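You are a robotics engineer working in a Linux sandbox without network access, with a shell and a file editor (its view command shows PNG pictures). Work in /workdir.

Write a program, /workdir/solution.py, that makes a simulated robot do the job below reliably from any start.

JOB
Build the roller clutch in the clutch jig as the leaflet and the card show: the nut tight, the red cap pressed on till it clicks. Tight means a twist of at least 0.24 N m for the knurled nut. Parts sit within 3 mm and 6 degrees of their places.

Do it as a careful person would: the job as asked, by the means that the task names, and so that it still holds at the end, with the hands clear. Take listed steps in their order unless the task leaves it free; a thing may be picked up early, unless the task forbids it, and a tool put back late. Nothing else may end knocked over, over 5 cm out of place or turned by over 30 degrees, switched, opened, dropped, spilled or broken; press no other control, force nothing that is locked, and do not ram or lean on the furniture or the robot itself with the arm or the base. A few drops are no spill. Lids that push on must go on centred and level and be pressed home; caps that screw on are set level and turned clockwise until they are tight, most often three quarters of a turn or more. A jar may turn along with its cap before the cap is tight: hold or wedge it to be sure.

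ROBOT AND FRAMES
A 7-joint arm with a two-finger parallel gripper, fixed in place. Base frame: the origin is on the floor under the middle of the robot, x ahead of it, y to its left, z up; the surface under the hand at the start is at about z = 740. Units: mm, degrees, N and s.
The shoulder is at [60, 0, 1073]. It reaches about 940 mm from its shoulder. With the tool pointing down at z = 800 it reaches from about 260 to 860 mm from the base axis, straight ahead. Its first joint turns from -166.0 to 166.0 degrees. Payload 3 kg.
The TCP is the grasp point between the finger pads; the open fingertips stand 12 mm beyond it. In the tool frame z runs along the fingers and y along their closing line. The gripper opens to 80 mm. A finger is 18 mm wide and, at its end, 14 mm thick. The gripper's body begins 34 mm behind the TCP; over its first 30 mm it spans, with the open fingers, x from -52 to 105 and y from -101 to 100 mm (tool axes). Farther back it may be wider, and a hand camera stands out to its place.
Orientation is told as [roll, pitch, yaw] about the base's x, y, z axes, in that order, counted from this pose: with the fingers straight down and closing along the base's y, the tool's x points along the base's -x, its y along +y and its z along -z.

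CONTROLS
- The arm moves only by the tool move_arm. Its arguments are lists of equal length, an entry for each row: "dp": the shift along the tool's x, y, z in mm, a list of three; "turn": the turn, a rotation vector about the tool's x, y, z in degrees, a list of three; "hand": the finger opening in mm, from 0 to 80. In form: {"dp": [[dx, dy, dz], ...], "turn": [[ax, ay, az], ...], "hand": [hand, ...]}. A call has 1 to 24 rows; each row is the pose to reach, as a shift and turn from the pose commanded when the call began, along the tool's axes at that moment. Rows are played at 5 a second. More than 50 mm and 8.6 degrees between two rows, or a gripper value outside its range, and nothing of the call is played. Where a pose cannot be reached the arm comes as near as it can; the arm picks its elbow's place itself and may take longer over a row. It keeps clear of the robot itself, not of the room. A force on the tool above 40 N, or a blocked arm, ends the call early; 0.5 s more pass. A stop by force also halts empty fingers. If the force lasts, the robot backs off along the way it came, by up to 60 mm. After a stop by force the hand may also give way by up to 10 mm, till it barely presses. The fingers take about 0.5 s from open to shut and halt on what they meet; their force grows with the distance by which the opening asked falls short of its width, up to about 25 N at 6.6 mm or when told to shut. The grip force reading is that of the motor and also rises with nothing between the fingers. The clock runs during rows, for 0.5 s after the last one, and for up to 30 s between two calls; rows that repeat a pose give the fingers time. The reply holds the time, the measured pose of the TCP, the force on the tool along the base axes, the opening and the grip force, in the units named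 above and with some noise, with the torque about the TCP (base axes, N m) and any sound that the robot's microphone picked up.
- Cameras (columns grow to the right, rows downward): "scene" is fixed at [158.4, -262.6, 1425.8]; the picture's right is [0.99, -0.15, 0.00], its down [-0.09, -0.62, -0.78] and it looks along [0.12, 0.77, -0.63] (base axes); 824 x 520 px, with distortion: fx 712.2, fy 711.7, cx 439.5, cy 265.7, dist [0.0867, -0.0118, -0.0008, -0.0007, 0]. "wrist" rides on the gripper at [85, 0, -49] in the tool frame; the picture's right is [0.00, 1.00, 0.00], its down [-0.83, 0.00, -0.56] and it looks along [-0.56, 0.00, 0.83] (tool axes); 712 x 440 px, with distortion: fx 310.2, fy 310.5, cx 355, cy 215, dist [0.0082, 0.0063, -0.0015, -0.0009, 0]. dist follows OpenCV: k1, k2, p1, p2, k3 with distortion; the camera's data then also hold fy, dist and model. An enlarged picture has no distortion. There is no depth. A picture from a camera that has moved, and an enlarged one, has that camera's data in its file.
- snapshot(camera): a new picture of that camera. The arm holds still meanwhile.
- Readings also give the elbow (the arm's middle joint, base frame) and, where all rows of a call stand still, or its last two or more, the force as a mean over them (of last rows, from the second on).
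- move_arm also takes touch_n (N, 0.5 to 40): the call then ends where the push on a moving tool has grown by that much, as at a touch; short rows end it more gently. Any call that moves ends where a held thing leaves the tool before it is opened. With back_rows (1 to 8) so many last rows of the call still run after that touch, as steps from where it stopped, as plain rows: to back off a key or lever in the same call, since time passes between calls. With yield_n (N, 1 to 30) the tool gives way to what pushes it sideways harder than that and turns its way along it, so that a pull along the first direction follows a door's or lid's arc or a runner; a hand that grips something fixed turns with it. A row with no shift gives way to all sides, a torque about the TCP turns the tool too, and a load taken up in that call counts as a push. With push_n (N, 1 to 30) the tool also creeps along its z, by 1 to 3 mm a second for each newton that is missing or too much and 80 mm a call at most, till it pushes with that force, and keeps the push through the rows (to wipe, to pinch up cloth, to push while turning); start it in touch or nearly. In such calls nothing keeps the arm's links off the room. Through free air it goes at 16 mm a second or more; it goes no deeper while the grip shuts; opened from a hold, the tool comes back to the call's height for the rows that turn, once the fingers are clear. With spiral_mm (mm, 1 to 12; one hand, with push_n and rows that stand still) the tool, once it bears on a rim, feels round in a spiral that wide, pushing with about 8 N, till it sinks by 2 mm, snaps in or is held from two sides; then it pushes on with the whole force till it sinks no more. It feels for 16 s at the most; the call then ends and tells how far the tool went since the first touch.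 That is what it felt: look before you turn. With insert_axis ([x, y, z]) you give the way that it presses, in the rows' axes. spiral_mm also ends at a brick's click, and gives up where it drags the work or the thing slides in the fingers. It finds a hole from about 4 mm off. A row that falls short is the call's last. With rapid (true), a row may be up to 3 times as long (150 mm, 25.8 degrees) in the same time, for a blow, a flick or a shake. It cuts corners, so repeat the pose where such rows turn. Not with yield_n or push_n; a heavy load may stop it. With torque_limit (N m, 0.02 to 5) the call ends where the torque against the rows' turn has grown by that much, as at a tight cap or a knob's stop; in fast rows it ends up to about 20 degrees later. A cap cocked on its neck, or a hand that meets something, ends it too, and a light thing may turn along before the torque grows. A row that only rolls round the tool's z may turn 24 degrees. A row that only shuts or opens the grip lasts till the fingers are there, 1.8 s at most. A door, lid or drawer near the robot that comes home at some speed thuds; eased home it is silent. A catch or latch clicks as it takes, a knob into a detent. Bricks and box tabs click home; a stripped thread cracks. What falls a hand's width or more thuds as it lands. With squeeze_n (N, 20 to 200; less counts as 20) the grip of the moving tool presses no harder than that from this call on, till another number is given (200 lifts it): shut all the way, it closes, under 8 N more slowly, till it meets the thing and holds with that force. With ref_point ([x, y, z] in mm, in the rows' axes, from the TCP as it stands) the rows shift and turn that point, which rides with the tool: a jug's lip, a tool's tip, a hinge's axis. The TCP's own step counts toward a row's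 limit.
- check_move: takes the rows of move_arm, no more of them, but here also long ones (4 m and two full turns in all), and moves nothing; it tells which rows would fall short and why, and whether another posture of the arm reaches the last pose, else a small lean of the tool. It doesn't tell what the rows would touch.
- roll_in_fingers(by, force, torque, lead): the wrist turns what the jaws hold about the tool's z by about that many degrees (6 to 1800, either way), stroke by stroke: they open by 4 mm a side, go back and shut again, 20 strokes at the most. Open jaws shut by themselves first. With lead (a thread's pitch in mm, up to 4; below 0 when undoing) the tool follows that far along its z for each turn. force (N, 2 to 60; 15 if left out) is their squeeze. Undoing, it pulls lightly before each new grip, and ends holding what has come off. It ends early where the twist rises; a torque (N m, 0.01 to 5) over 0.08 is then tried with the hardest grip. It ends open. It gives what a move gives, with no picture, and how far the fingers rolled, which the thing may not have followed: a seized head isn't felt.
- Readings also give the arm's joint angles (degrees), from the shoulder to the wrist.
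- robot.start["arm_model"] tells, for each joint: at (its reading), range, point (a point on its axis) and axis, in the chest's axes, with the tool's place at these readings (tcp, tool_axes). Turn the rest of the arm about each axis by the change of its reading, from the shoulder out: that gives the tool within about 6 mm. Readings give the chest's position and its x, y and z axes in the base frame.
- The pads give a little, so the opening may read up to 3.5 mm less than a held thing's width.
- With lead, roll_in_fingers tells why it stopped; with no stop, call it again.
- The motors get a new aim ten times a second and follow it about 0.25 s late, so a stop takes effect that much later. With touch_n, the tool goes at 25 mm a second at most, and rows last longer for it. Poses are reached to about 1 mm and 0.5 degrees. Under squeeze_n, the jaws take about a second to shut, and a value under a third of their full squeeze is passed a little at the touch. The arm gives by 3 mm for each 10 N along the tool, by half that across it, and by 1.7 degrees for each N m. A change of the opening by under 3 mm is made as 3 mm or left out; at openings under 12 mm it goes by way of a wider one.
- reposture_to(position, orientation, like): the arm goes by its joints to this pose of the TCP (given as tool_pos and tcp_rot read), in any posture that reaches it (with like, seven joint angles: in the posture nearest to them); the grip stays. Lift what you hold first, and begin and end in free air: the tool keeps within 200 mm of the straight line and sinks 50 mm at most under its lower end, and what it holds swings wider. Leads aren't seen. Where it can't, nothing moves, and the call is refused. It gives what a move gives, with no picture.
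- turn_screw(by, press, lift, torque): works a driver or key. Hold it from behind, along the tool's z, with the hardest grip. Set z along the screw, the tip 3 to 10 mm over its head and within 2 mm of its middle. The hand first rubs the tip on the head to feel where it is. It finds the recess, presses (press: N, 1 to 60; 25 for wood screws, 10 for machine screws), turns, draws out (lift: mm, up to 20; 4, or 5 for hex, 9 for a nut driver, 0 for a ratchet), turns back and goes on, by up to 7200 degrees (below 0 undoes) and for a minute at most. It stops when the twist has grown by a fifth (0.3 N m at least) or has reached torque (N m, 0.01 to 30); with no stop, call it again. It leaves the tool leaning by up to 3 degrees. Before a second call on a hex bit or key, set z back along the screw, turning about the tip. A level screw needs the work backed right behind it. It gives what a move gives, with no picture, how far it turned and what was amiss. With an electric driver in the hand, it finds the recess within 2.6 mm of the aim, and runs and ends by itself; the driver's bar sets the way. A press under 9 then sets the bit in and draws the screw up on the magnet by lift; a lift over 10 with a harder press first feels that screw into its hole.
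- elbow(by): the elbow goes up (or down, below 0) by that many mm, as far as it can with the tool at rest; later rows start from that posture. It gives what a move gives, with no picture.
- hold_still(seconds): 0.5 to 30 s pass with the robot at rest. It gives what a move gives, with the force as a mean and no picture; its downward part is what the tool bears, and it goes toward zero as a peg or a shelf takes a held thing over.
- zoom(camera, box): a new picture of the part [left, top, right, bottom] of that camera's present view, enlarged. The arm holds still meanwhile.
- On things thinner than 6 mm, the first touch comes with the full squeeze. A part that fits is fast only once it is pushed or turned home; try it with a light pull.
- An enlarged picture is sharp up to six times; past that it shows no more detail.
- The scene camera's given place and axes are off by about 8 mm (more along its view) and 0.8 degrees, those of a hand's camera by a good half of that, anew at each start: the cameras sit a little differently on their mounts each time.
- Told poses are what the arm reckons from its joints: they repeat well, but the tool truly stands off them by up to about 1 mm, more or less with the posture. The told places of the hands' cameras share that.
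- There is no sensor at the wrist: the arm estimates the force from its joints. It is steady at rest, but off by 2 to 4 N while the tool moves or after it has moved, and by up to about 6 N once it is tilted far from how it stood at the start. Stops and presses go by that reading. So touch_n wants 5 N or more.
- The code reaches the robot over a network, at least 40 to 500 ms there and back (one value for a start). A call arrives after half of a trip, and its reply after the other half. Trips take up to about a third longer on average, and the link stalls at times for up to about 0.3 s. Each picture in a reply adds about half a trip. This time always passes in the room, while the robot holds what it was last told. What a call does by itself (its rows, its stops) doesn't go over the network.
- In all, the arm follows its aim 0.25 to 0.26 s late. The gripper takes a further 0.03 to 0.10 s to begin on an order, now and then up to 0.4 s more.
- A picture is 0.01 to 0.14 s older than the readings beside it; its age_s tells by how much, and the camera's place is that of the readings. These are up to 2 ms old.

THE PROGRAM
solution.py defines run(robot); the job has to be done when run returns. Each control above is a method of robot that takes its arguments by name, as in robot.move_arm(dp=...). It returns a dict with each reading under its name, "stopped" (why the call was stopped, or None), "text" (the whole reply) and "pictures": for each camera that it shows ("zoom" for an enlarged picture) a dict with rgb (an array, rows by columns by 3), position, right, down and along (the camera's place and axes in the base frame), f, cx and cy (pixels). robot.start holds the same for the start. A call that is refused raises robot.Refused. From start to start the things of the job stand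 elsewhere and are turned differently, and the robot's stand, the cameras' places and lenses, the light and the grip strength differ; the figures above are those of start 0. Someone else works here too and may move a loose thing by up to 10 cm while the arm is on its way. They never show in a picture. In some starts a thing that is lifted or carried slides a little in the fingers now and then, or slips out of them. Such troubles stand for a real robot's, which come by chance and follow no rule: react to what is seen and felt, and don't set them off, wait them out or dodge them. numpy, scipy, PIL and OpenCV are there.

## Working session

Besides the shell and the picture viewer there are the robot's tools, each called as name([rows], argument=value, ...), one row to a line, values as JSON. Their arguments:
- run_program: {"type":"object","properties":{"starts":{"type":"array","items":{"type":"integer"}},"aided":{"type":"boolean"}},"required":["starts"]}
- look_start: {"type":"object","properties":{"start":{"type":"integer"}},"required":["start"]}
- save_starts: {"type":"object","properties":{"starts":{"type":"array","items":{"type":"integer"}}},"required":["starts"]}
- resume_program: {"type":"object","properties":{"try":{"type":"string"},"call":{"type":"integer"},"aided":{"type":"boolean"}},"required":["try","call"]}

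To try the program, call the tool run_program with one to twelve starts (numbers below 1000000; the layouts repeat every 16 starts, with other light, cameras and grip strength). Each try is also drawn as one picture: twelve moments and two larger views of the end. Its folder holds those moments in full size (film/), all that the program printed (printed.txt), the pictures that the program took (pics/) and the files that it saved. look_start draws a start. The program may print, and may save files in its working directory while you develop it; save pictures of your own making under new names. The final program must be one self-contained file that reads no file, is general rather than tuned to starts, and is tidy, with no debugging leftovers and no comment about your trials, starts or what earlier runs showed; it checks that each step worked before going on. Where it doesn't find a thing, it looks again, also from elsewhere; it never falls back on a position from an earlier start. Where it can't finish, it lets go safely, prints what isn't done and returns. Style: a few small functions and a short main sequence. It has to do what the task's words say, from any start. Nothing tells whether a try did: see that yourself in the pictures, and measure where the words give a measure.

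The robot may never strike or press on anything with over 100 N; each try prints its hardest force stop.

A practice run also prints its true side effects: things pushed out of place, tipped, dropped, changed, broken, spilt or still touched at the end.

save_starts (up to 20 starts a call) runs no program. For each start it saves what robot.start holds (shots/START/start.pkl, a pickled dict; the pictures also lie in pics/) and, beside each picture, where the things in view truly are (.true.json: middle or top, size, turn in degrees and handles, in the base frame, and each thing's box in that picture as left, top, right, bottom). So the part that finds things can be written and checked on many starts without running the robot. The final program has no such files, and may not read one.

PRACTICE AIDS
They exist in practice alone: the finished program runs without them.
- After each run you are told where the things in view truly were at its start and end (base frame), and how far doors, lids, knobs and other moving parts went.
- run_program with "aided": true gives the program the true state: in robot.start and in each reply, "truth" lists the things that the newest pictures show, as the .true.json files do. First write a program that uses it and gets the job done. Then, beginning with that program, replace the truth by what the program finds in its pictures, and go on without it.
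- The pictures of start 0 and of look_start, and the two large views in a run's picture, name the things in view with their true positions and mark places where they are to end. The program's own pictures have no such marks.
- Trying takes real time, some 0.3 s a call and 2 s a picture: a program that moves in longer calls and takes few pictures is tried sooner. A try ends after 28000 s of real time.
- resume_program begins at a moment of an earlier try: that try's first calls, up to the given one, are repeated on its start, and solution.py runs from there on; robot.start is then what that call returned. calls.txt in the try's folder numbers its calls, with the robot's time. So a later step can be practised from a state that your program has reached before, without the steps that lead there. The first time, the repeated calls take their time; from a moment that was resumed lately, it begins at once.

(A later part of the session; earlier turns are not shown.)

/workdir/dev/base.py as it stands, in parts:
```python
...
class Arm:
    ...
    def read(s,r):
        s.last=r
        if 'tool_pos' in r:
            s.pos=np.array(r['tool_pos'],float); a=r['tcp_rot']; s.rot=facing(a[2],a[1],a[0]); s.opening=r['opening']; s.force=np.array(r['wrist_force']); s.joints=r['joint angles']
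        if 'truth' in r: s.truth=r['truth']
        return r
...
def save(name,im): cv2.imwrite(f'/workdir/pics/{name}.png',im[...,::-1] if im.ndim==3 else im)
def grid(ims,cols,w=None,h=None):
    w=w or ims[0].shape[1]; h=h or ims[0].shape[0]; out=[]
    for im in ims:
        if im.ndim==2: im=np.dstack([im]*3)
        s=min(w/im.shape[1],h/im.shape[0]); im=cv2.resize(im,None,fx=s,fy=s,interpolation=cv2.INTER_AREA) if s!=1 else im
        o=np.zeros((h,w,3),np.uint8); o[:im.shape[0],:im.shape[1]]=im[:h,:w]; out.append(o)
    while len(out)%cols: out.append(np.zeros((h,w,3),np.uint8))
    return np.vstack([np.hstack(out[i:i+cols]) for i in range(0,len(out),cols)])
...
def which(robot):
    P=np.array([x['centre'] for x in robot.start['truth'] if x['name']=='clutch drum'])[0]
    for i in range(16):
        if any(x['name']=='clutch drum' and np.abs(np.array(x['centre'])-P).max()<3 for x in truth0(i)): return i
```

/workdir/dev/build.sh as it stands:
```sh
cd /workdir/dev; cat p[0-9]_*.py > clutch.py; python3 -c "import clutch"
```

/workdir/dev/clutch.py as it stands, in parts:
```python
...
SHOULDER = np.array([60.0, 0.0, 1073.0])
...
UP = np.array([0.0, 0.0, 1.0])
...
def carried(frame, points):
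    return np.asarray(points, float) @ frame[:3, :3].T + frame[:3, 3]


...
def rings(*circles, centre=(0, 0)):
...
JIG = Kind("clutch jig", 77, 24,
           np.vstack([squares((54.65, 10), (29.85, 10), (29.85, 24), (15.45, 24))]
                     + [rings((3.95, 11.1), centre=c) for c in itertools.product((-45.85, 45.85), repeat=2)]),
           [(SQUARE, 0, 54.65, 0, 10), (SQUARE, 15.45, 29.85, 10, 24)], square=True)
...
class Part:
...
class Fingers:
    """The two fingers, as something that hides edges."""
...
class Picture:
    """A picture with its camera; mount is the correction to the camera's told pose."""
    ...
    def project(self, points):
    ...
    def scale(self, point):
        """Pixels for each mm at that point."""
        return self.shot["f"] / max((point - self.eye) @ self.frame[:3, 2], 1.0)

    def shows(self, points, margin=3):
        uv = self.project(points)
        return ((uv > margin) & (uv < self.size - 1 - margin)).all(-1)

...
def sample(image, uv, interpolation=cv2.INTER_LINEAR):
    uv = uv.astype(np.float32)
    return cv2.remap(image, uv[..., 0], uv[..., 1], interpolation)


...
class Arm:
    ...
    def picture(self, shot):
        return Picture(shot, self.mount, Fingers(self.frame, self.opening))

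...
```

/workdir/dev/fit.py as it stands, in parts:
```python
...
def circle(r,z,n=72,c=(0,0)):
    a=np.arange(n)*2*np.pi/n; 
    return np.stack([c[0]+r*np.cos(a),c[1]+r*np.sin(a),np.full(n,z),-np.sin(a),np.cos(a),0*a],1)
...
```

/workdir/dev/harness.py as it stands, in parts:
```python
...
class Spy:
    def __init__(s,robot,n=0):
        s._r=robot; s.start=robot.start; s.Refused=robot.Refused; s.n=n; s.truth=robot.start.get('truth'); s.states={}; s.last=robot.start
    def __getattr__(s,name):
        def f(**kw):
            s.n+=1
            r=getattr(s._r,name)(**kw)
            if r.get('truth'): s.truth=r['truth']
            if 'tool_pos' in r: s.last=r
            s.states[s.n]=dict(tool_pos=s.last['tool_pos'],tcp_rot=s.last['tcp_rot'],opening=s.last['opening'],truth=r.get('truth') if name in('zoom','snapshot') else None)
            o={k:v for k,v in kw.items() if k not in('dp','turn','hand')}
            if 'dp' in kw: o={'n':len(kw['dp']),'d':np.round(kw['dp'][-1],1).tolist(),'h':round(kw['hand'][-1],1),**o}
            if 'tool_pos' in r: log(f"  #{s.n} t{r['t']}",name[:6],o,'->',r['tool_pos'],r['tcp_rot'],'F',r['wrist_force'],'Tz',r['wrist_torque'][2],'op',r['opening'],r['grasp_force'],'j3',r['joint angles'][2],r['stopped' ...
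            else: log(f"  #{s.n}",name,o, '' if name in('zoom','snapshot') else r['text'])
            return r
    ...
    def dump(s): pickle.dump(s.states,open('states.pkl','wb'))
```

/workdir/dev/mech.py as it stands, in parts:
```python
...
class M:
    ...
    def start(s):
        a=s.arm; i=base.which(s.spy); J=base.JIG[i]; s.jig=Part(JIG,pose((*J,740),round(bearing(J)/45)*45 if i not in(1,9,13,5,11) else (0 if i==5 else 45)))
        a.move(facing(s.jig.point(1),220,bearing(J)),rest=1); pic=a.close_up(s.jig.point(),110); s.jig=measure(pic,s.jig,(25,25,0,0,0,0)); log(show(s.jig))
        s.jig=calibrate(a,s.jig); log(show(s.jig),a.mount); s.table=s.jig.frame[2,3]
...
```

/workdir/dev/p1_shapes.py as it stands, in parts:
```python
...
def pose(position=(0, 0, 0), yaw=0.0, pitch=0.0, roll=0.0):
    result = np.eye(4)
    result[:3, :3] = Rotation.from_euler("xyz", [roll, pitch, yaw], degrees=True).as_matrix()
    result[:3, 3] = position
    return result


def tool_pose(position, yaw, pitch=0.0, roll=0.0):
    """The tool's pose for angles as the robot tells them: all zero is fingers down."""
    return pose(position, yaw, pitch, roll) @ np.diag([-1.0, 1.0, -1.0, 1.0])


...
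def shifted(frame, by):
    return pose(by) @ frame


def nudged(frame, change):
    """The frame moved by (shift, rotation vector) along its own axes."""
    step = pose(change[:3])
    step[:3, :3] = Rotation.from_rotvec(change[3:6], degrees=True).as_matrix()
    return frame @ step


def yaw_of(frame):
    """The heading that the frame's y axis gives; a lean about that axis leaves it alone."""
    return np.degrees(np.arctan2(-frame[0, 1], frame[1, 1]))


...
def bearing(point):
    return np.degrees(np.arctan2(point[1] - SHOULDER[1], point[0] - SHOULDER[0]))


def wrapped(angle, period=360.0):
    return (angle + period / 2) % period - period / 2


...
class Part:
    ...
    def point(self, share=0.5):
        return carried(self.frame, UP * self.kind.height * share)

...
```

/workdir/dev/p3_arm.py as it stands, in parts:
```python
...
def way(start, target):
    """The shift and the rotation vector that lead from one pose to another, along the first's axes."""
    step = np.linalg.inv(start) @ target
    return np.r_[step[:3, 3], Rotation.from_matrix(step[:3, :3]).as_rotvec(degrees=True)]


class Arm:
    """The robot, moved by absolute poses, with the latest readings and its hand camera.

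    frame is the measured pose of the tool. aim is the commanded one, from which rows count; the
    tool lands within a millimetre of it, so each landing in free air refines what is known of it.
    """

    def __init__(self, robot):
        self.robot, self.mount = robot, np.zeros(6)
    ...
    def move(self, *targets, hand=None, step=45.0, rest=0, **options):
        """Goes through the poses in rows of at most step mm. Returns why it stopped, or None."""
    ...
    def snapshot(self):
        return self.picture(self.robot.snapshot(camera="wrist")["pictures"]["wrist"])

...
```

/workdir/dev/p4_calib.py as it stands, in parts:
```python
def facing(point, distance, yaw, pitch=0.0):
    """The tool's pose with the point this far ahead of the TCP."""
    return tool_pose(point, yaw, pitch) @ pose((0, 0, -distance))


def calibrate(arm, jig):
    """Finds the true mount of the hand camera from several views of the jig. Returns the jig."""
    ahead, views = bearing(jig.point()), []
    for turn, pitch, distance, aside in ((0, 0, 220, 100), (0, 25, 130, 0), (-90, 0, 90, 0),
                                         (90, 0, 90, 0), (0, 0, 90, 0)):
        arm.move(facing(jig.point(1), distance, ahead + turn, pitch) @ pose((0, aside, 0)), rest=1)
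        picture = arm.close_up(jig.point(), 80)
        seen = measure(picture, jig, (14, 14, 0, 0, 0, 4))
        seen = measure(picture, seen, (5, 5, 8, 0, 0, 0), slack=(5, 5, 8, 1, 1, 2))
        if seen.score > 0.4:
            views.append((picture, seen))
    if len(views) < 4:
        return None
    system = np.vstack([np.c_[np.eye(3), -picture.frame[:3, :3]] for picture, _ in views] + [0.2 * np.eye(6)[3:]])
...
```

View /workdir/pics/a.png

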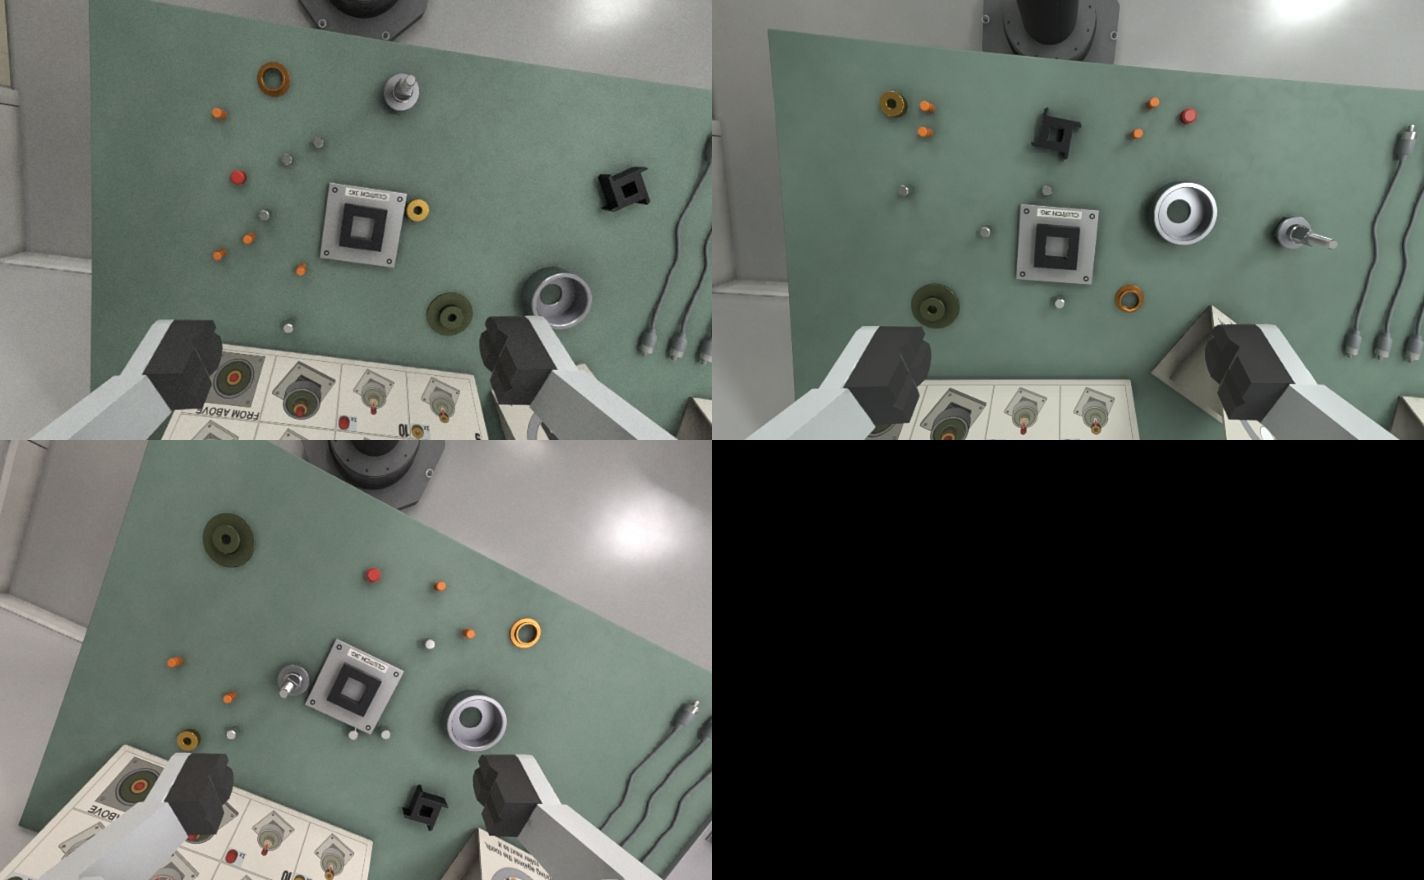

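```bash
cd /workdir; python3 - <<'EOF'
s=open('dev/p3_arm.py').read()
s=s.replace('''class Arm:''','''def twist_of(frame):
    """The tool's heading from the arm's plane, counted within the range of the last joint."""
    return wrapped(yaw_of(frame) - bearing(frame[:3, 3]) - 45) + 45


def swing(start, end, count=8):
    """Poses on the straight line between two, turning the way that the last joint allows."""
    turn = twist_of(end) - twist_of(start) + wrapped(bearing(end[:3, 3]) - bearing(start[:3, 3]))
    lean = way(start, pose(yaw=-turn) @ end)[3:]
    path = [pose(yaw=turn * k) @ nudged(start, np.r_[0, 0, 0, lean * k]) for k in np.linspace(0, 1, count + 1)]
    for frame, position in zip(path, np.linspace(start[:3, 3], end[:3, 3], count + 1)):
        frame[:3, 3] = position
    return path[1:]


class Arm:''')
open('dev/p3_arm.py','w').write(s)
s=open('dev/p4_calib.py').read()
s=s.replace("arm.move(facing(jig.point(1), distance, ahead + turn, pitch) @ pose((0, aside, 0)), rest=1)","arm.move(*swing(arm.aim, facing(jig.point(1), distance, ahead + turn, pitch) @ pose((0, aside, 0))), rest=1)")
open('dev/p4_calib.py','w').write(s)
s=open('dev/harness.py').read()
s=s.replace("            if r.get('truth'): s.truth=r['truth']\n","            if r.get('truth'): s.truth=r['truth']; s.seen.update({t['name']:t for t in r['truth']})\n").replace("s.states={};","s.states={}; s.seen={};")
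open('dev/harness.py','w').write(s)
EOF
sh dev/build.sh
cat > solution.py <<'EOF'
import sys; sys.path.insert(0,'/workdir/dev')
from mech import *
def run(robot):
    m=M(robot); a=m.arm; out=[]
    def keep(tag):
        p=a.snapshot(); q=dict(p.shot); q['png']=cv2.imencode('.png',q.pop('rgb'))[1]; out.append(dict(tag=tag,pic=q,frame=a.frame,opening=a.opening,mount=a.mount,j=a.reply['joint angles']))
    def over(b,r): 
        p=SHOULDER+[r*np.cos(np.radians(b)),r*np.sin(np.radians(b)),0]; p[2]=1110
        a.move(shifted(a.aim,UP*max(0,1100-a.aim[2,3])),*swing(shifted(a.aim,UP*max(0,1100-a.aim[2,3])),tool_pose(p,b,24)),rest=1)
    b0=bearing(a.frame[:3,3]); i=base.which(m.spy); J=base.JIG[i]
    over(b0,560); keep('sweep')
    m.start(); J=m.jig.frame[:3,3]; b=bearing(J)
    for d,r in ((-24,600),(0,500),(24,600),(0,690)):
        over(b+d,r); keep('survey')
    pickle.dump(dict(pics=out,jig=m.jig.frame,mount=a.mount,seen=m.spy.seen,truth=robot.start['truth']),open('survey.pkl','wb'))
EOF
```

```text
(no output)
```

run_program(starts=[16,17,18,19,20,21,22,23], aided=true)

```text
start 16: the program crashed; ended at 29 s after 15 calls; force stops 0; side effects: none; picture: runs/018_start16/film.png
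truly, at the start (base frame, mm): clutch shaft middle [299.0, 643.0, 780.0], turned -70.0 degrees; bronze bush middle [333.0, 444.0, 744.0], turned -131.0 degrees; clutch drum middle [83.0, 576.0, 755.0], turned 132.0 degrees; cam star middle [72.0, 732.0, 750.0], turned 7.0 degrees; rubber spring middle [373.0, 621.0, 750.0], turned 81.0 degrees; steel roller middle [361.0, 397.0, 750.0], turned -53.0 degrees; rubber spring middle [51.0, 445.0, 750.0], turned -104.0 degrees; steel roller middle [412.0, 373.0, 750.0], turned -90.0 degrees; rubber spring middle [336.0, 261.0, 750.0], turned -22.0 degrees; steel roller middle [397.0, 194.0, 750.0], turned -89.0 degrees; rubber spring middle [397.0, 243.0, 750.0], turned -163.0 degrees; steel roller middle [212.0, 370.0, 750.0], turned 84.0 degrees; clutch cover middle [474.0, 435.0, 746.0], turned 82.0 degrees; knurled nut middle [219.0, 427.0, 745.0], turned 121.0 degrees; thread cap middle [391.0, 539.0, 747.0], turned -135.0 degrees; clutch card middle [176.0, 831.0, 829.0], turned -45.0 degrees
truly, at the end (base frame, mm): clutch shaft middle [299.0, 643.0, 780.0], turned -70.0 degrees; bronze bush middle [333.0, 444.0, 744.0], turned -131.0 degrees; clutch drum middle [83.0, 576.0, 755.0], turned 132.0 degrees; cam star middle [72.0, 732.0, 750.0], turned 7.0 degrees; rubber spring middle [373.0, 621.0, 750.0], turned 81.0 degrees; steel roller middle [361.0, 397.0, 750.0], turned -53.0 degrees; rubber spring middle [51.0, 445.0, 750.0], turned -104.0 degrees; steel roller middle [412.0, 373.0, 750.0], turned -90.0 degrees; rubber spring middle [336.0, 261.0, 750.0], turned -22.0 degrees; steel roller middle [397.0, 194.0, 750.0], turned -89.0 degrees; rubber spring middle [397.0, 243.0, 750.0], turned -163.0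 degrees; steel roller middle [212.0, 370.0, 750.0], turned 84.0 degrees; clutch cover middle [474.0, 435.0, 746.0], turned 82.0 degrees; knurled nut middle [219.0, 427.0, 745.0], turned 121.0 degrees; thread cap middle [391.0, 539.0, 747.0], turned -135.0 degrees; clutch leaflet middle [508.0, 720.0, 873.0], turned -49.0 degrees
Traceback (most recent call last):
  File "solution.py", line 12, in run
    m.start(); J=m.jig.frame[:3,3]; b=bearing(J)
    ~~~~~~~^^
  File "/workdir/dev/mech.py", line 29, in start
    s.jig=calibrate(a,s.jig); log(show(s.jig),a.mount); s.table=s.jig.frame[2,3]
                                  ~~~~^^^^^^^
  File "/workdir/dev/mech.py", line 11, in show
    f=p.frame if ref is None else np.linalg.inv(ref)@p.frame
      ^^^^^^^
AttributeError: 'NoneType' object has no attribute 'frame'

start 17: the program ran to its end; ended at 40 s after 23 calls; force stops 0; side effects: none; picture: runs/018_start17/film.png
truly, at the start (base frame, mm): clutch shaft middle [236.0, 447.0, 780.0], turned -157.0 degrees; bronze bush middle [397.0, 637.0, 744.0], turned 156.0 degrees; clutch drum middle [-32.0, 764.0, 755.0], turned 92.0 degrees; cam star middle [176.0, 714.0, 750.0], turned -96.0 degrees; rubber spring middle [362.0, 540.0, 750.0], turned 96.0 degrees; steel roller middle [325.0, 350.0, 750.0], turned -110.0 degrees; rubber spring middle [270.0, 341.0, 750.0], turned 122.0 degrees; steel roller middle [545.0, 369.0, 750.0], turned 52.0 degrees; rubber spring middle [259.0, 685.0, 750.0], turned 52.0 degrees; steel roller middle [339.0, 401.0, 750.0], turned 125.0 degrees; rubber spring middle [206.0, 368.0, 750.0], turned -75.0 degrees; steel roller middle [416.0, 432.0, 750.0], turned 169.0 degrees; clutch cover middle [94.0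, 597.0, 746.0], turned 177.0 degrees; knurled nut middle [279.0, 738.0, 745.0], turned 6.0 degrees; thread cap middle [333.0, 476.0, 747.0], turned -159.0 degrees
truly, at the end (base frame, mm): clutch shaft middle [236.0, 447.0, 780.0], turned -157.0 degrees; bronze bush middle [397.0, 637.0, 744.0], turned 156.0 degrees; clutch drum middle [-32.0, 764.0, 755.0], turned 92.0 degrees; cam star middle [176.0, 714.0, 750.0], turned -96.0 degrees; rubber spring middle [362.0, 540.0, 750.0], turned 96.0 degrees; steel roller middle [325.0, 350.0, 750.0], turned -110.0 degrees; rubber spring middle [270.0, 341.0, 750.0], turned 122.0 degrees; steel roller middle [545.0, 369.0, 750.0], turned 52.0 degrees; rubber spring middle [259.0, 685.0, 750.0], turned 52.0 degrees; steel roller middle [339.0, 401.0, 750.0], turned 125.0 degrees; rubber spring middle [206.0, 368.0, 750.0], turned -75.0 degrees; steel roller middle [416.0, 432.0, 750.0], turned 169.0 degrees; clutch cover middle [94.0, 597.0, 746.0], turned 177.0 degrees; knurled nut middle [279.0, 738.0, 745.0], turned 6.0 degrees; thread cap middle [333.0, 476.0, 747.0], turned -159.0 degrees; clutch leaflet middle [477.0, 793.0, 873.0], turned -46.0 degrees

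start 18: the program ran to its end; ended at 39 s after 23 calls; force stops 0; side effects: none; picture: runs/018_start18/film.png
truly, at the start (base frame, mm): clutch shaft middle [643.0, -72.0, 780.0], turned 18.0 degrees; bronze bush middle [578.0, -310.0, 744.0], turned 37.0 degrees; clutch drum middle [519.0, -174.0, 755.0], turned 79.0 degrees; cam star middle [326.0, -238.0, 750.0], turned -141.0 degrees; rubber spring middle [378.0, -116.0, 750.0], turned 49.0 degrees; steel roller middle [363.0, -399.0, 750.0], turned -160.0 degrees; rubber spring middle [396.0, -156.0, 750.0], turned -32.0 degrees; steel roller middle [375.0, -296.0, 750.0], turned 97.0 degrees; rubber spring middle [213.0, -369.0, 750.0], turned 37.0 degrees; steel roller middle [510.0, -389.0, 750.0], turned 15.0 degrees; rubber spring middle [192.0, -345.0, 750.0], turned 19.0 degrees; steel roller middle [251.0, -443.0, 750.0], turned 50.0 degrees; clutch cover middle [398.0, -537.0, 746.0], turned 141.0 degrees; knurled nut middle [160.0, -377.0, 745.0], turned 130.0 degrees; thread cap middle [423.0, -87.0, 747.0], turned -63.0 degrees
truly, at the end (base frame, mm): clutch shaft middle [643.0, -72.0, 780.0], turned 18.0 degrees; bronze bush middle [578.0, -310.0, 744.0], turned 37.0 degrees; clutch drum middle [519.0, -174.0, 755.0], turned 79.0 degrees; cam star middle [326.0, -238.0, 750.0], turned -141.0 degrees; rubber spring middle [378.0, -116.0, 750.0], turned 49.0 degrees; steel roller middle [363.0, -399.0, 750.0], turned -160.0 degrees; rubber spring middle [396.0, -156.0, 750.0], turned -32.0 degrees; steel roller middle [375.0, -296.0, 750.0], turned 97.0 degrees; rubber spring middle [213.0, -369.0, 750.0], turned 37.0 degrees; steel roller middle [510.0,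 -389.0, 750.0], turned 15.0 degrees; rubber spring middle [192.0, -345.0, 750.0], turned 19.0 degrees; steel roller middle [251.0, -443.0, 750.0], turned 50.0 degrees; clutch cover middle [398.0, -537.0, 746.0], turned 141.0 degrees; knurled nut middle [160.0, -377.0, 745.0], turned 130.0 degrees; thread cap middle [423.0, -87.0, 747.0], turned -63.0 degrees; clutch leaflet middle [618.0, -613.0, 873.0], turned -131.0 degrees

start 19: the program ran to its end; ended at 39 s after 23 calls; force stops 0; side effects: none; picture: runs/018_start19/film.png
truly, at the start (base frame, mm): clutch shaft middle [372.0, 602.0, 780.0], turned -137.0 degrees; bronze bush middle [314.0, 341.0, 744.0], turned -142.0 degrees; clutch drum middle [121.0, 685.0, 755.0], turned -24.0 degrees; cam star middle [161.0, 531.0, 750.0], turned -45.0 degrees; rubber spring middle [453.0, 416.0, 750.0], turned 24.0 degrees; steel roller middle [505.0, 156.0, 750.0], turned 65.0 degrees; rubber spring middle [373.0, 377.0, 750.0], turned 81.0 degrees; steel roller middle [513.0, 635.0, 750.0], turned -180.0 degrees; rubber spring middle [291.0, 487.0, 750.0], turned 99.0 degrees; steel roller middle [351.0, 452.0, 750.0], turned 33.0 degrees; rubber spring middle [309.0, 446.0, 750.0], turned -149.0 degrees; steel roller middle [624.0, 450.0, 750.0], turned -104.0 degrees; clutch cover middle [546.0, 309.0, 746.0], turned -76.0 degrees; knurled nut middle [675.0, 422.0, 745.0], turned -139.0 degrees; thread cap middle [495.0, 452.0, 747.0], turned 138.0 degrees
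truly, at the end (base frame, mm): clutch shaft middle [372.0, 602.0, 780.0], turned -137.0 degrees; bronze bush middle [314.0, 341.0, 744.0], turned -142.0 degrees; clutch drum middle [121.0, 685.0, 755.0], turned -24.0 degrees; cam star middle [161.0, 531.0, 750.0], turned -45.0 degrees; rubber spring middle [453.0, 416.0, 750.0], turned 24.0 degrees; steel roller middle [505.0, 156.0, 750.0], turned 65.0 degrees; rubber spring middle [373.0, 377.0, 750.0], turned 81.0 degrees; steel roller middle [513.0, 635.0, 750.0], turned -180.0 degrees; rubber spring middle [291.0, 487.0, 750.0], turned 99.0 degrees; steel roller middle [351.0, 452.0, 750.0], turned 33.0 degrees; rubber spring middle [309.0, 446.0, 750.0], turned -149.0 degrees; steel roller middle [624.0, 450.0, 750.0], turned -104.0 degrees; clutch cover middle [546.0, 309.0, 746.0], turned -76.0 degrees; knurled nut middle [675.0, 422.0, 745.0], turned -139.0 degrees; thread cap middle [495.0, 452.0, 747.0], turned 138.0 degrees; clutch leaflet middle [698.0, 686.0, 873.0], turned -46.0 degrees

start 20: the program ran to its end; ended at 38 s after 23 calls; force stops 0; side effects: none; picture: runs/018_start20/film.png
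truly, at the start (base frame, mm): clutch shaft middle [697.0, -43.0, 780.0], turned -44.0 degrees; bronze bush middle [526.0, 226.0, 744.0], turned 53.0 degrees; clutch drum middle [523.0, 418.0, 755.0], turned -8.0 degrees; cam star middle [370.0, 395.0, 750.0], turned -150.0 degrees; rubber spring middle [665.0, -164.0, 750.0], turned 109.0 degrees; steel roller middle [656.0, 113.0, 750.0], turned 167.0 degrees; rubber spring middle [458.0, 95.0, 750.0], turned 134.0 degrees; steel roller middle [364.0, -85.0, 750.0], turned 135.0 degrees; rubber spring middle [741.0, 115.0, 750.0], turned 14.0 degrees; steel roller middle [666.0, 279.0, 750.0], turned 46.0 degrees; rubber spring middle [653.0, 39.0, 750.0], turned -67.0 degrees; steel roller middle [532.0, -122.0, 750.0], turned 55.0 degrees; clutch cover middle [453.0, 5.0, 746.0], turned -85.0 degrees; knurled nut middle [473.0, 314.0, 745.0], turned -106.0 degrees; thread cap middle [543.0, 319.0, 747.0], turned -65.0 degrees
truly, at the end (base frame, mm): clutch shaft middle [697.0, -43.0, 780.0], turned -44.0 degrees; bronze bush middle [526.0, 226.0, 744.0], turned 53.0 degrees; clutch drum middle [523.0, 418.0, 755.0], turned -8.0 degrees; cam star middle [370.0, 395.0, 750.0], turned -150.0 degrees; rubber spring middle [665.0, -164.0, 750.0], turned 109.0 degrees; steel roller middle [656.0, 113.0, 750.0], turned 167.0 degrees; rubber spring middle [458.0, 95.0, 750.0], turned 134.0 degrees; steel roller middle [364.0, -85.0, 750.0], turned 135.0 degrees; rubber spring middle [741.0, 115.0, 750.0], turned 14.0 degrees; steel roller middle [666.0, 279.0, 750.0], turned 46.0 degrees; rubber spring middle [653.0, 39.0, 750.0], turned -67.0 degrees; steel roller middle [532.0, -122.0, 750.0], turned 55.0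 degrees; clutch cover middle [453.0, 5.0, 746.0], turned -85.0 degrees; knurled nut middle [473.0, 314.0, 745.0], turned -106.0 degrees; thread cap middle [543.0, 319.0, 747.0], turned -65.0 degrees; clutch leaflet middle [872.0, 110.0, 873.0], turned -88.0 degrees

start 21: the program ran to its end; ended at 47 s after 23 calls; force stops 0; side effects: none; picture: runs/018_start21/film.png
truly, at the start (base frame, mm): clutch shaft middle [593.0, 390.0, 780.0], turned 99.0 degrees; bronze bush middle [654.0, 275.0, 744.0], turned 104.0 degrees; clutch drum middle [537.0, 488.0, 755.0], turned 75.0 degrees; cam star middle [384.0, 427.0, 750.0], turned -62.0 degrees; rubber spring middle [444.0, 340.0, 750.0], turned -88.0 degrees; steel roller middle [535.0, 162.0, 750.0], turned 61.0 degrees; rubber spring middle [417.0, 132.0, 750.0], turned -144.0 degrees; steel roller middle [535.0, 65.0, 750.0], turned -32.0 degrees; rubber spring middle [511.0, 286.0, 750.0], turned 96.0 degrees; steel roller middle [418.0, 16.0, 750.0], turned 117.0 degrees; rubber spring middle [363.0, 185.0, 750.0], turned -56.0 degrees; steel roller middle [505.0, 350.0, 750.0], turned -180.0 degrees; clutch cover middle [616.0, 11.0, 746.0], turned 135.0 degrees; knurled nut middle [479.0, 151.0, 745.0], turned 168.0 degrees; thread cap middle [576.0, 273.0, 747.0], turned 41.0 degrees
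truly, at the end (base frame, mm): clutch shaft middle [593.0, 390.0, 780.0], turned 99.0 degrees; bronze bush middle [654.0, 275.0, 744.0], turned 104.0 degrees; clutch drum middle [537.0, 488.0, 755.0], turned 75.0 degrees; cam star middle [384.0, 427.0, 750.0], turned -62.0 degrees; rubber spring middle [444.0, 340.0, 750.0], turned -88.0 degrees; steel roller middle [535.0, 162.0, 750.0], turned 61.0 degrees; rubber spring middle [417.0, 132.0, 750.0], turned -144.0 degrees; steel roller middle [535.0, 65.0, 750.0], turned -32.0 degrees; rubber spring middle [511.0, 286.0, 750.0], turned 96.0 degrees; steel roller middle [418.0, 16.0, 750.0], turned 117.0 degrees; rubber spring middle [363.0, 185.0, 750.0], turned -56.0 degrees; steel roller middle [505.0, 350.0, 750.0], turned -180.0 degrees; clutch cover middle [616.0, 11.0, 746.0], turned 135.0 degrees; knurled nut middle [479.0, 151.0, 745.0], turned 168.0 degrees; thread cap middle [576.0, 273.0, 747.0], turned 41.0 degrees; clutch leaflet middle [805.0, 209.0, 873.0], turned -92.0 degrees

start 22: the program ran to its end; ended at 41 s after 23 calls; force stops 0; side effects: none; picture: runs/018_start22/film.png
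truly, at the start (base frame, mm): clutch shaft middle [296.0, 435.0, 780.0], turned 129.0 degrees; bronze bush middle [420.0, 319.0, 744.0], turned -119.0 degrees; clutch drum middle [279.0, 806.0, 755.0], turned -72.0 degrees; cam star middle [119.0, 727.0, 750.0], turned 169.0 degrees; rubber spring middle [583.0, 466.0, 750.0], turned -43.0 degrees; steel roller middle [422.0, 420.0, 750.0], turned -68.0 degrees; rubber spring middle [505.0, 313.0, 750.0], turned -127.0 degrees; steel roller middle [623.0, 605.0, 750.0], turned -47.0 degrees; rubber spring middle [553.0, 547.0, 750.0], turned 104.0 degrees; steel roller middle [470.0, 413.0, 750.0], turned 141.0 degrees; rubber spring middle [632.0, 459.0, 750.0], turned -4.0 degrees; steel roller middle [543.0, 453.0, 750.0], turned -71.0 degrees; clutch cover middle [420.0, 742.0, 746.0], turned 126.0 degrees; knurled nut middle [367.0, 578.0, 745.0], turned -171.0 degrees; thread cap middle [540.0, 391.0, 747.0], turned -76.0 degrees; grey plug middle [-13.0, 747.0, 747.0], turned -45.0 degrees
truly, at the end (base frame, mm): clutch shaft middle [296.0, 435.0, 780.0], turned 129.0 degrees; bronze bush middle [420.0, 319.0, 744.0], turned -119.0 degrees; clutch drum middle [279.0, 806.0, 755.0], turned -72.0 degrees; cam star middle [119.0, 727.0, 750.0], turned 169.0 degrees; rubber spring middle [583.0, 466.0, 750.0], turned -43.0 degrees; steel roller middle [422.0, 420.0, 750.0], turned -68.0 degrees; rubber spring middle [505.0, 313.0, 750.0], turned -127.0 degrees; steel roller middle [623.0, 605.0, 750.0], turned -47.0 degrees; rubber spring middle [553.0, 547.0, 750.0], turned 104.0 degrees; steel roller middle [470.0, 413.0, 750.0], turned 141.0 degrees; rubber spring middle [632.0, 459.0, 750.0], turned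 -4.0 degrees; steel roller middle [543.0, 453.0, 750.0], turned -71.0 degrees; clutch cover middle [420.0, 742.0, 746.0], turned 126.0 degrees; knurled nut middle [367.0, 578.0, 745.0], turned -171.0 degrees; thread cap middle [540.0, 391.0, 747.0], turned -76.0 degrees; clutch leaflet middle [663.0, 769.0, 873.0], turned -45.0 degrees

start 23: the program ran to its end; ended at 44 s after 23 calls; force stops 0; side effects: none; picture: runs/018_start23/film.png
truly, at the start (base frame, mm): clutch shaft middle [389.0, 314.0, 780.0], turned -45.0 degrees; bronze bush middle [409.0, 153.0, 744.0], turned 8.0 degrees; clutch drum middle [640.0, 298.0, 755.0], turned -79.0 degrees; cam star middle [511.0, 392.0, 750.0], turned 0.0 degrees; rubber spring middle [604.0, -149.0, 750.0], turned -53.0 degrees; steel roller middle [545.0, -114.0, 750.0], turned 93.0 degrees; rubber spring middle [545.0, 293.0, 750.0], turned -148.0 degrees; steel roller middle [672.0, -161.0, 750.0], turned -38.0 degrees; rubber spring middle [671.0, 10.0, 750.0], turned -137.0 degrees; steel roller middle [473.0, 163.0, 750.0], turned -177.0 degrees; rubber spring middle [635.0, -83.0, 750.0], turned -153.0 degrees; steel roller middle [616.0, 32.0, 750.0], turned 93.0 degrees; clutch cover middle [467.0, -57.0, 746.0], turned 22.0 degrees; knurled nut middle [677.0, 121.0, 745.0], turned -176.0 degrees; thread cap middle [631.0, 119.0, 747.0], turned -1.0 degrees
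truly, at the end (base frame, mm): clutch shaft middle [389.0, 314.0, 780.0], turned -45.0 degrees; bronze bush middle [409.0, 153.0, 744.0], turned 8.0 degrees; clutch drum middle [640.0, 298.0, 755.0], turned -79.0 degrees; cam star middle [511.0, 392.0, 750.0], turned 0.0 degrees; rubber spring middle [604.0, -149.0, 750.0], turned -53.0 degrees; steel roller middle [545.0, -114.0, 750.0], turned 93.0 degrees; rubber spring middle [545.0, 293.0, 750.0], turned -148.0 degrees; steel roller middle [672.0, -161.0, 750.0], turned -38.0 degrees; rubber spring middle [671.0, 10.0, 750.0], turned -137.0 degrees; steel roller middle [473.0, 163.0, 750.0], turned -177.0 degrees; rubber spring middle [635.0, -83.0, 750.0], turned -153.0 degrees; steel roller middle [616.0, 32.0, 750.0], turned 93.0 degrees; clutch cover middle [467.0, -57.0, 746.0], turned 22.0 degrees; knurled nut middle [677.0, 121.0, 745.0], turned -176.0 degrees; thread cap middle [631.0, 119.0, 747.0], turned -1.0 degrees; clutch leaflet middle [852.0, 82.0, 873.0], turned -88.0 degrees
```

```bash
cd /workdir/dev; git init -q . 2>/dev/null; mv p4_calib.py p5_find_calib.py; cat > p4_bench.py <<'EOF'

# ---------------------------------------------------------------- the bench seen from above

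class Plan:
    """A square grid laid on the bench around a point."""
    CELL, COUNT = 2.0, 700

    def __init__(self, middle):
        self.corner = middle - np.array([1, 1, 0]) * self.CELL * self.COUNT / 2
        self.points = self.point(np.moveaxis(np.mgrid[:self.COUNT, :self.COUNT], 0, -1))

    def point(self, cell):
        return self.corner + self.CELL * np.concatenate([cell, 0 * cell[..., :1]], -1)

    def cell(self, points):
        return (points[..., :2] - self.corner[:2]) / self.CELL

    def read(self, grid, points):
        i, j = np.moveaxis(np.clip(self.cell(points).round().astype(int), 0, self.COUNT - 1), -1, 0)
        return grid[i, j]

    def hull(self, points):
        mask = np.zeros((self.COUNT, self.COUNT), np.uint8)
        corners = cv2.convexHull(self.cell(points)[:, ::-1].round().astype(np.int32))
        return cv2.fillConvexPoly(mask, corners, 1) > 0

    def depth(self, mask):
        """For each cell of the mask, its distance from the mask's border."""
        return ndimage.distance_transform_edt(mask) * self.CELL

    def bare(self, picture):
        """Where the picture shows the bench's own colour, be it in light or in shade."""
        logs = np.log(sample(picture.smooth, picture.project(self.points)) + 3)
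        tint, shown = logs[..., [0, 2]] - logs[..., [1]], picture.shows(self.points)
        green = shown & (tint[..., 0] < np.percentile(tint[shown][:, 0], 30)) & (logs[..., 1] > 3.5)
        bare = np.linalg.norm((tint - np.median(tint[green], 0)) * (1, 0.8), axis=-1) < 0.115
        return bare & shown & (logs[..., 1] > np.median(logs[green][:, 1]) - 1.1)

    def hidden(self, picture, parts, margin=4.0):
        """The cells that these parts hide from the camera."""
        mask = np.zeros((self.COUNT, self.COUNT), bool)
        for part in parts:
            rays = carried(part.frame, part.kind.edges[:, :3]) - picture.eye
            ground = picture.eye + rays * (self.corner[2] - picture.eye[2]) / rays[:, 2:]
            mask |= self.hull(np.vstack([ground, carried(part.frame, part.kind.edges[:, :3])]))
        return self.depth(~mask) <= margin if parts else mask

    def spots(self, picture, bare, known):
        """Middle and inner radius of each patch on the bench that no known part accounts for."""
        bare = bare | self.hidden(picture, known)
        labels, _ = ndimage.label(bare)
        bare &= np.bincount(labels.ravel())[labels] * self.CELL ** 2 > 80 ** 2
        depth = ndimage.gaussian_filter(self.depth(~bare), 0.7)
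        peaks = np.argwhere((depth == ndimage.maximum_filter(depth, 7)) & (depth > 3.3) & (depth < 75))
        found = []
        for cell in sorted(peaks, key=lambda cell: -depth[tuple(cell)]):
            point, radius = self.point(cell), depth[tuple(cell)]
            around = point + rings((1.45 * radius + 8, 0))[:, :3]
            if self.read(bare, around).mean() > 0.5 and all(np.linalg.norm(point - p) > r + 2 for p, r in found):
                found.append((point, radius))
        return found
EOF
sh build.sh; cat > t4.py <<'EOF'
import sys,pickle,time
from clutch import *
from base import grid,save
def load(run):
    D=pickle.load(open(f'/workdir/runs/{run}/survey.pkl','rb')); P=[]
    for e in D['pics']:
        q=dict(e['pic']); q['rgb']=cv2.imdecode(q.pop('png'),1); P.append(Picture(q,e['mount'],Fingers(e['frame'],e['opening'])))
    return D,P
if __name__=='__main__':
    ims=[]
    for s in sys.argv[1:]:
        D,P=load(f'018_start{s}'); plan=Plan(D['jig'][:3,3]); jig=Part(JIG,D['jig'])
        print([np.round(e['j'][2]) for e in D['pics']],[np.round(e['frame'][:3,3]) for e in D['pics']][-1])
        for k in (0,1,4):
            p=P[k]; t=time.time(); b=plan.bare(p); sp=plan.spots(p,b,[jig] if k else []); print(s,k,len(sp),round(time.time()-t,2))
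            im=p.rgb.copy(); 
            uv=p.project(plan.points[~b&p.shows(plan.points)]).round().astype(int); im[uv[:,1],uv[:,0],2]=255
            for c,r in sp: cv2.circle(im,tuple(p.project(c).round().astype(int)),int(r*p.scale(c))+3,(255,255,0),1)
            ims.append(im)
    save('a',grid(ims,3,620,384))
EOF
python3 t4.py 17 18 21 22
```

```text
[np.float64(-2.0), np.float64(-13.0), np.float64(1.0), np.float64(10.0), np.float64(2.0)] [ 244.  641. 1109.]
17 0 16 0.15
17 1 14 0.15
17 4 14 0.14
[np.float64(1.0), np.float64(-2.0), np.float64(7.0), np.float64(21.0), np.float64(8.0)] [ 587. -408. 1109.]
18 0 15 0.16
18 1 9 0.17
18 4 13 0.14
[np.float64(-5.0), np.float64(-35.0), np.float64(-23.0), np.float64(-14.0), np.float64(-17.0)] [ 635.  338. 1109.]
21 0 16 0.16
21 1 13 0.19
21 4 19 0.19
[np.float64(12.0), np.float64(-13.0), np.float64(-0.0), np.float64(8.0), np.float64(2.0)] [ 405.  570. 1109.]
22 0 17 0.17
22 1 13 0.18
22 4 21 0.18
```

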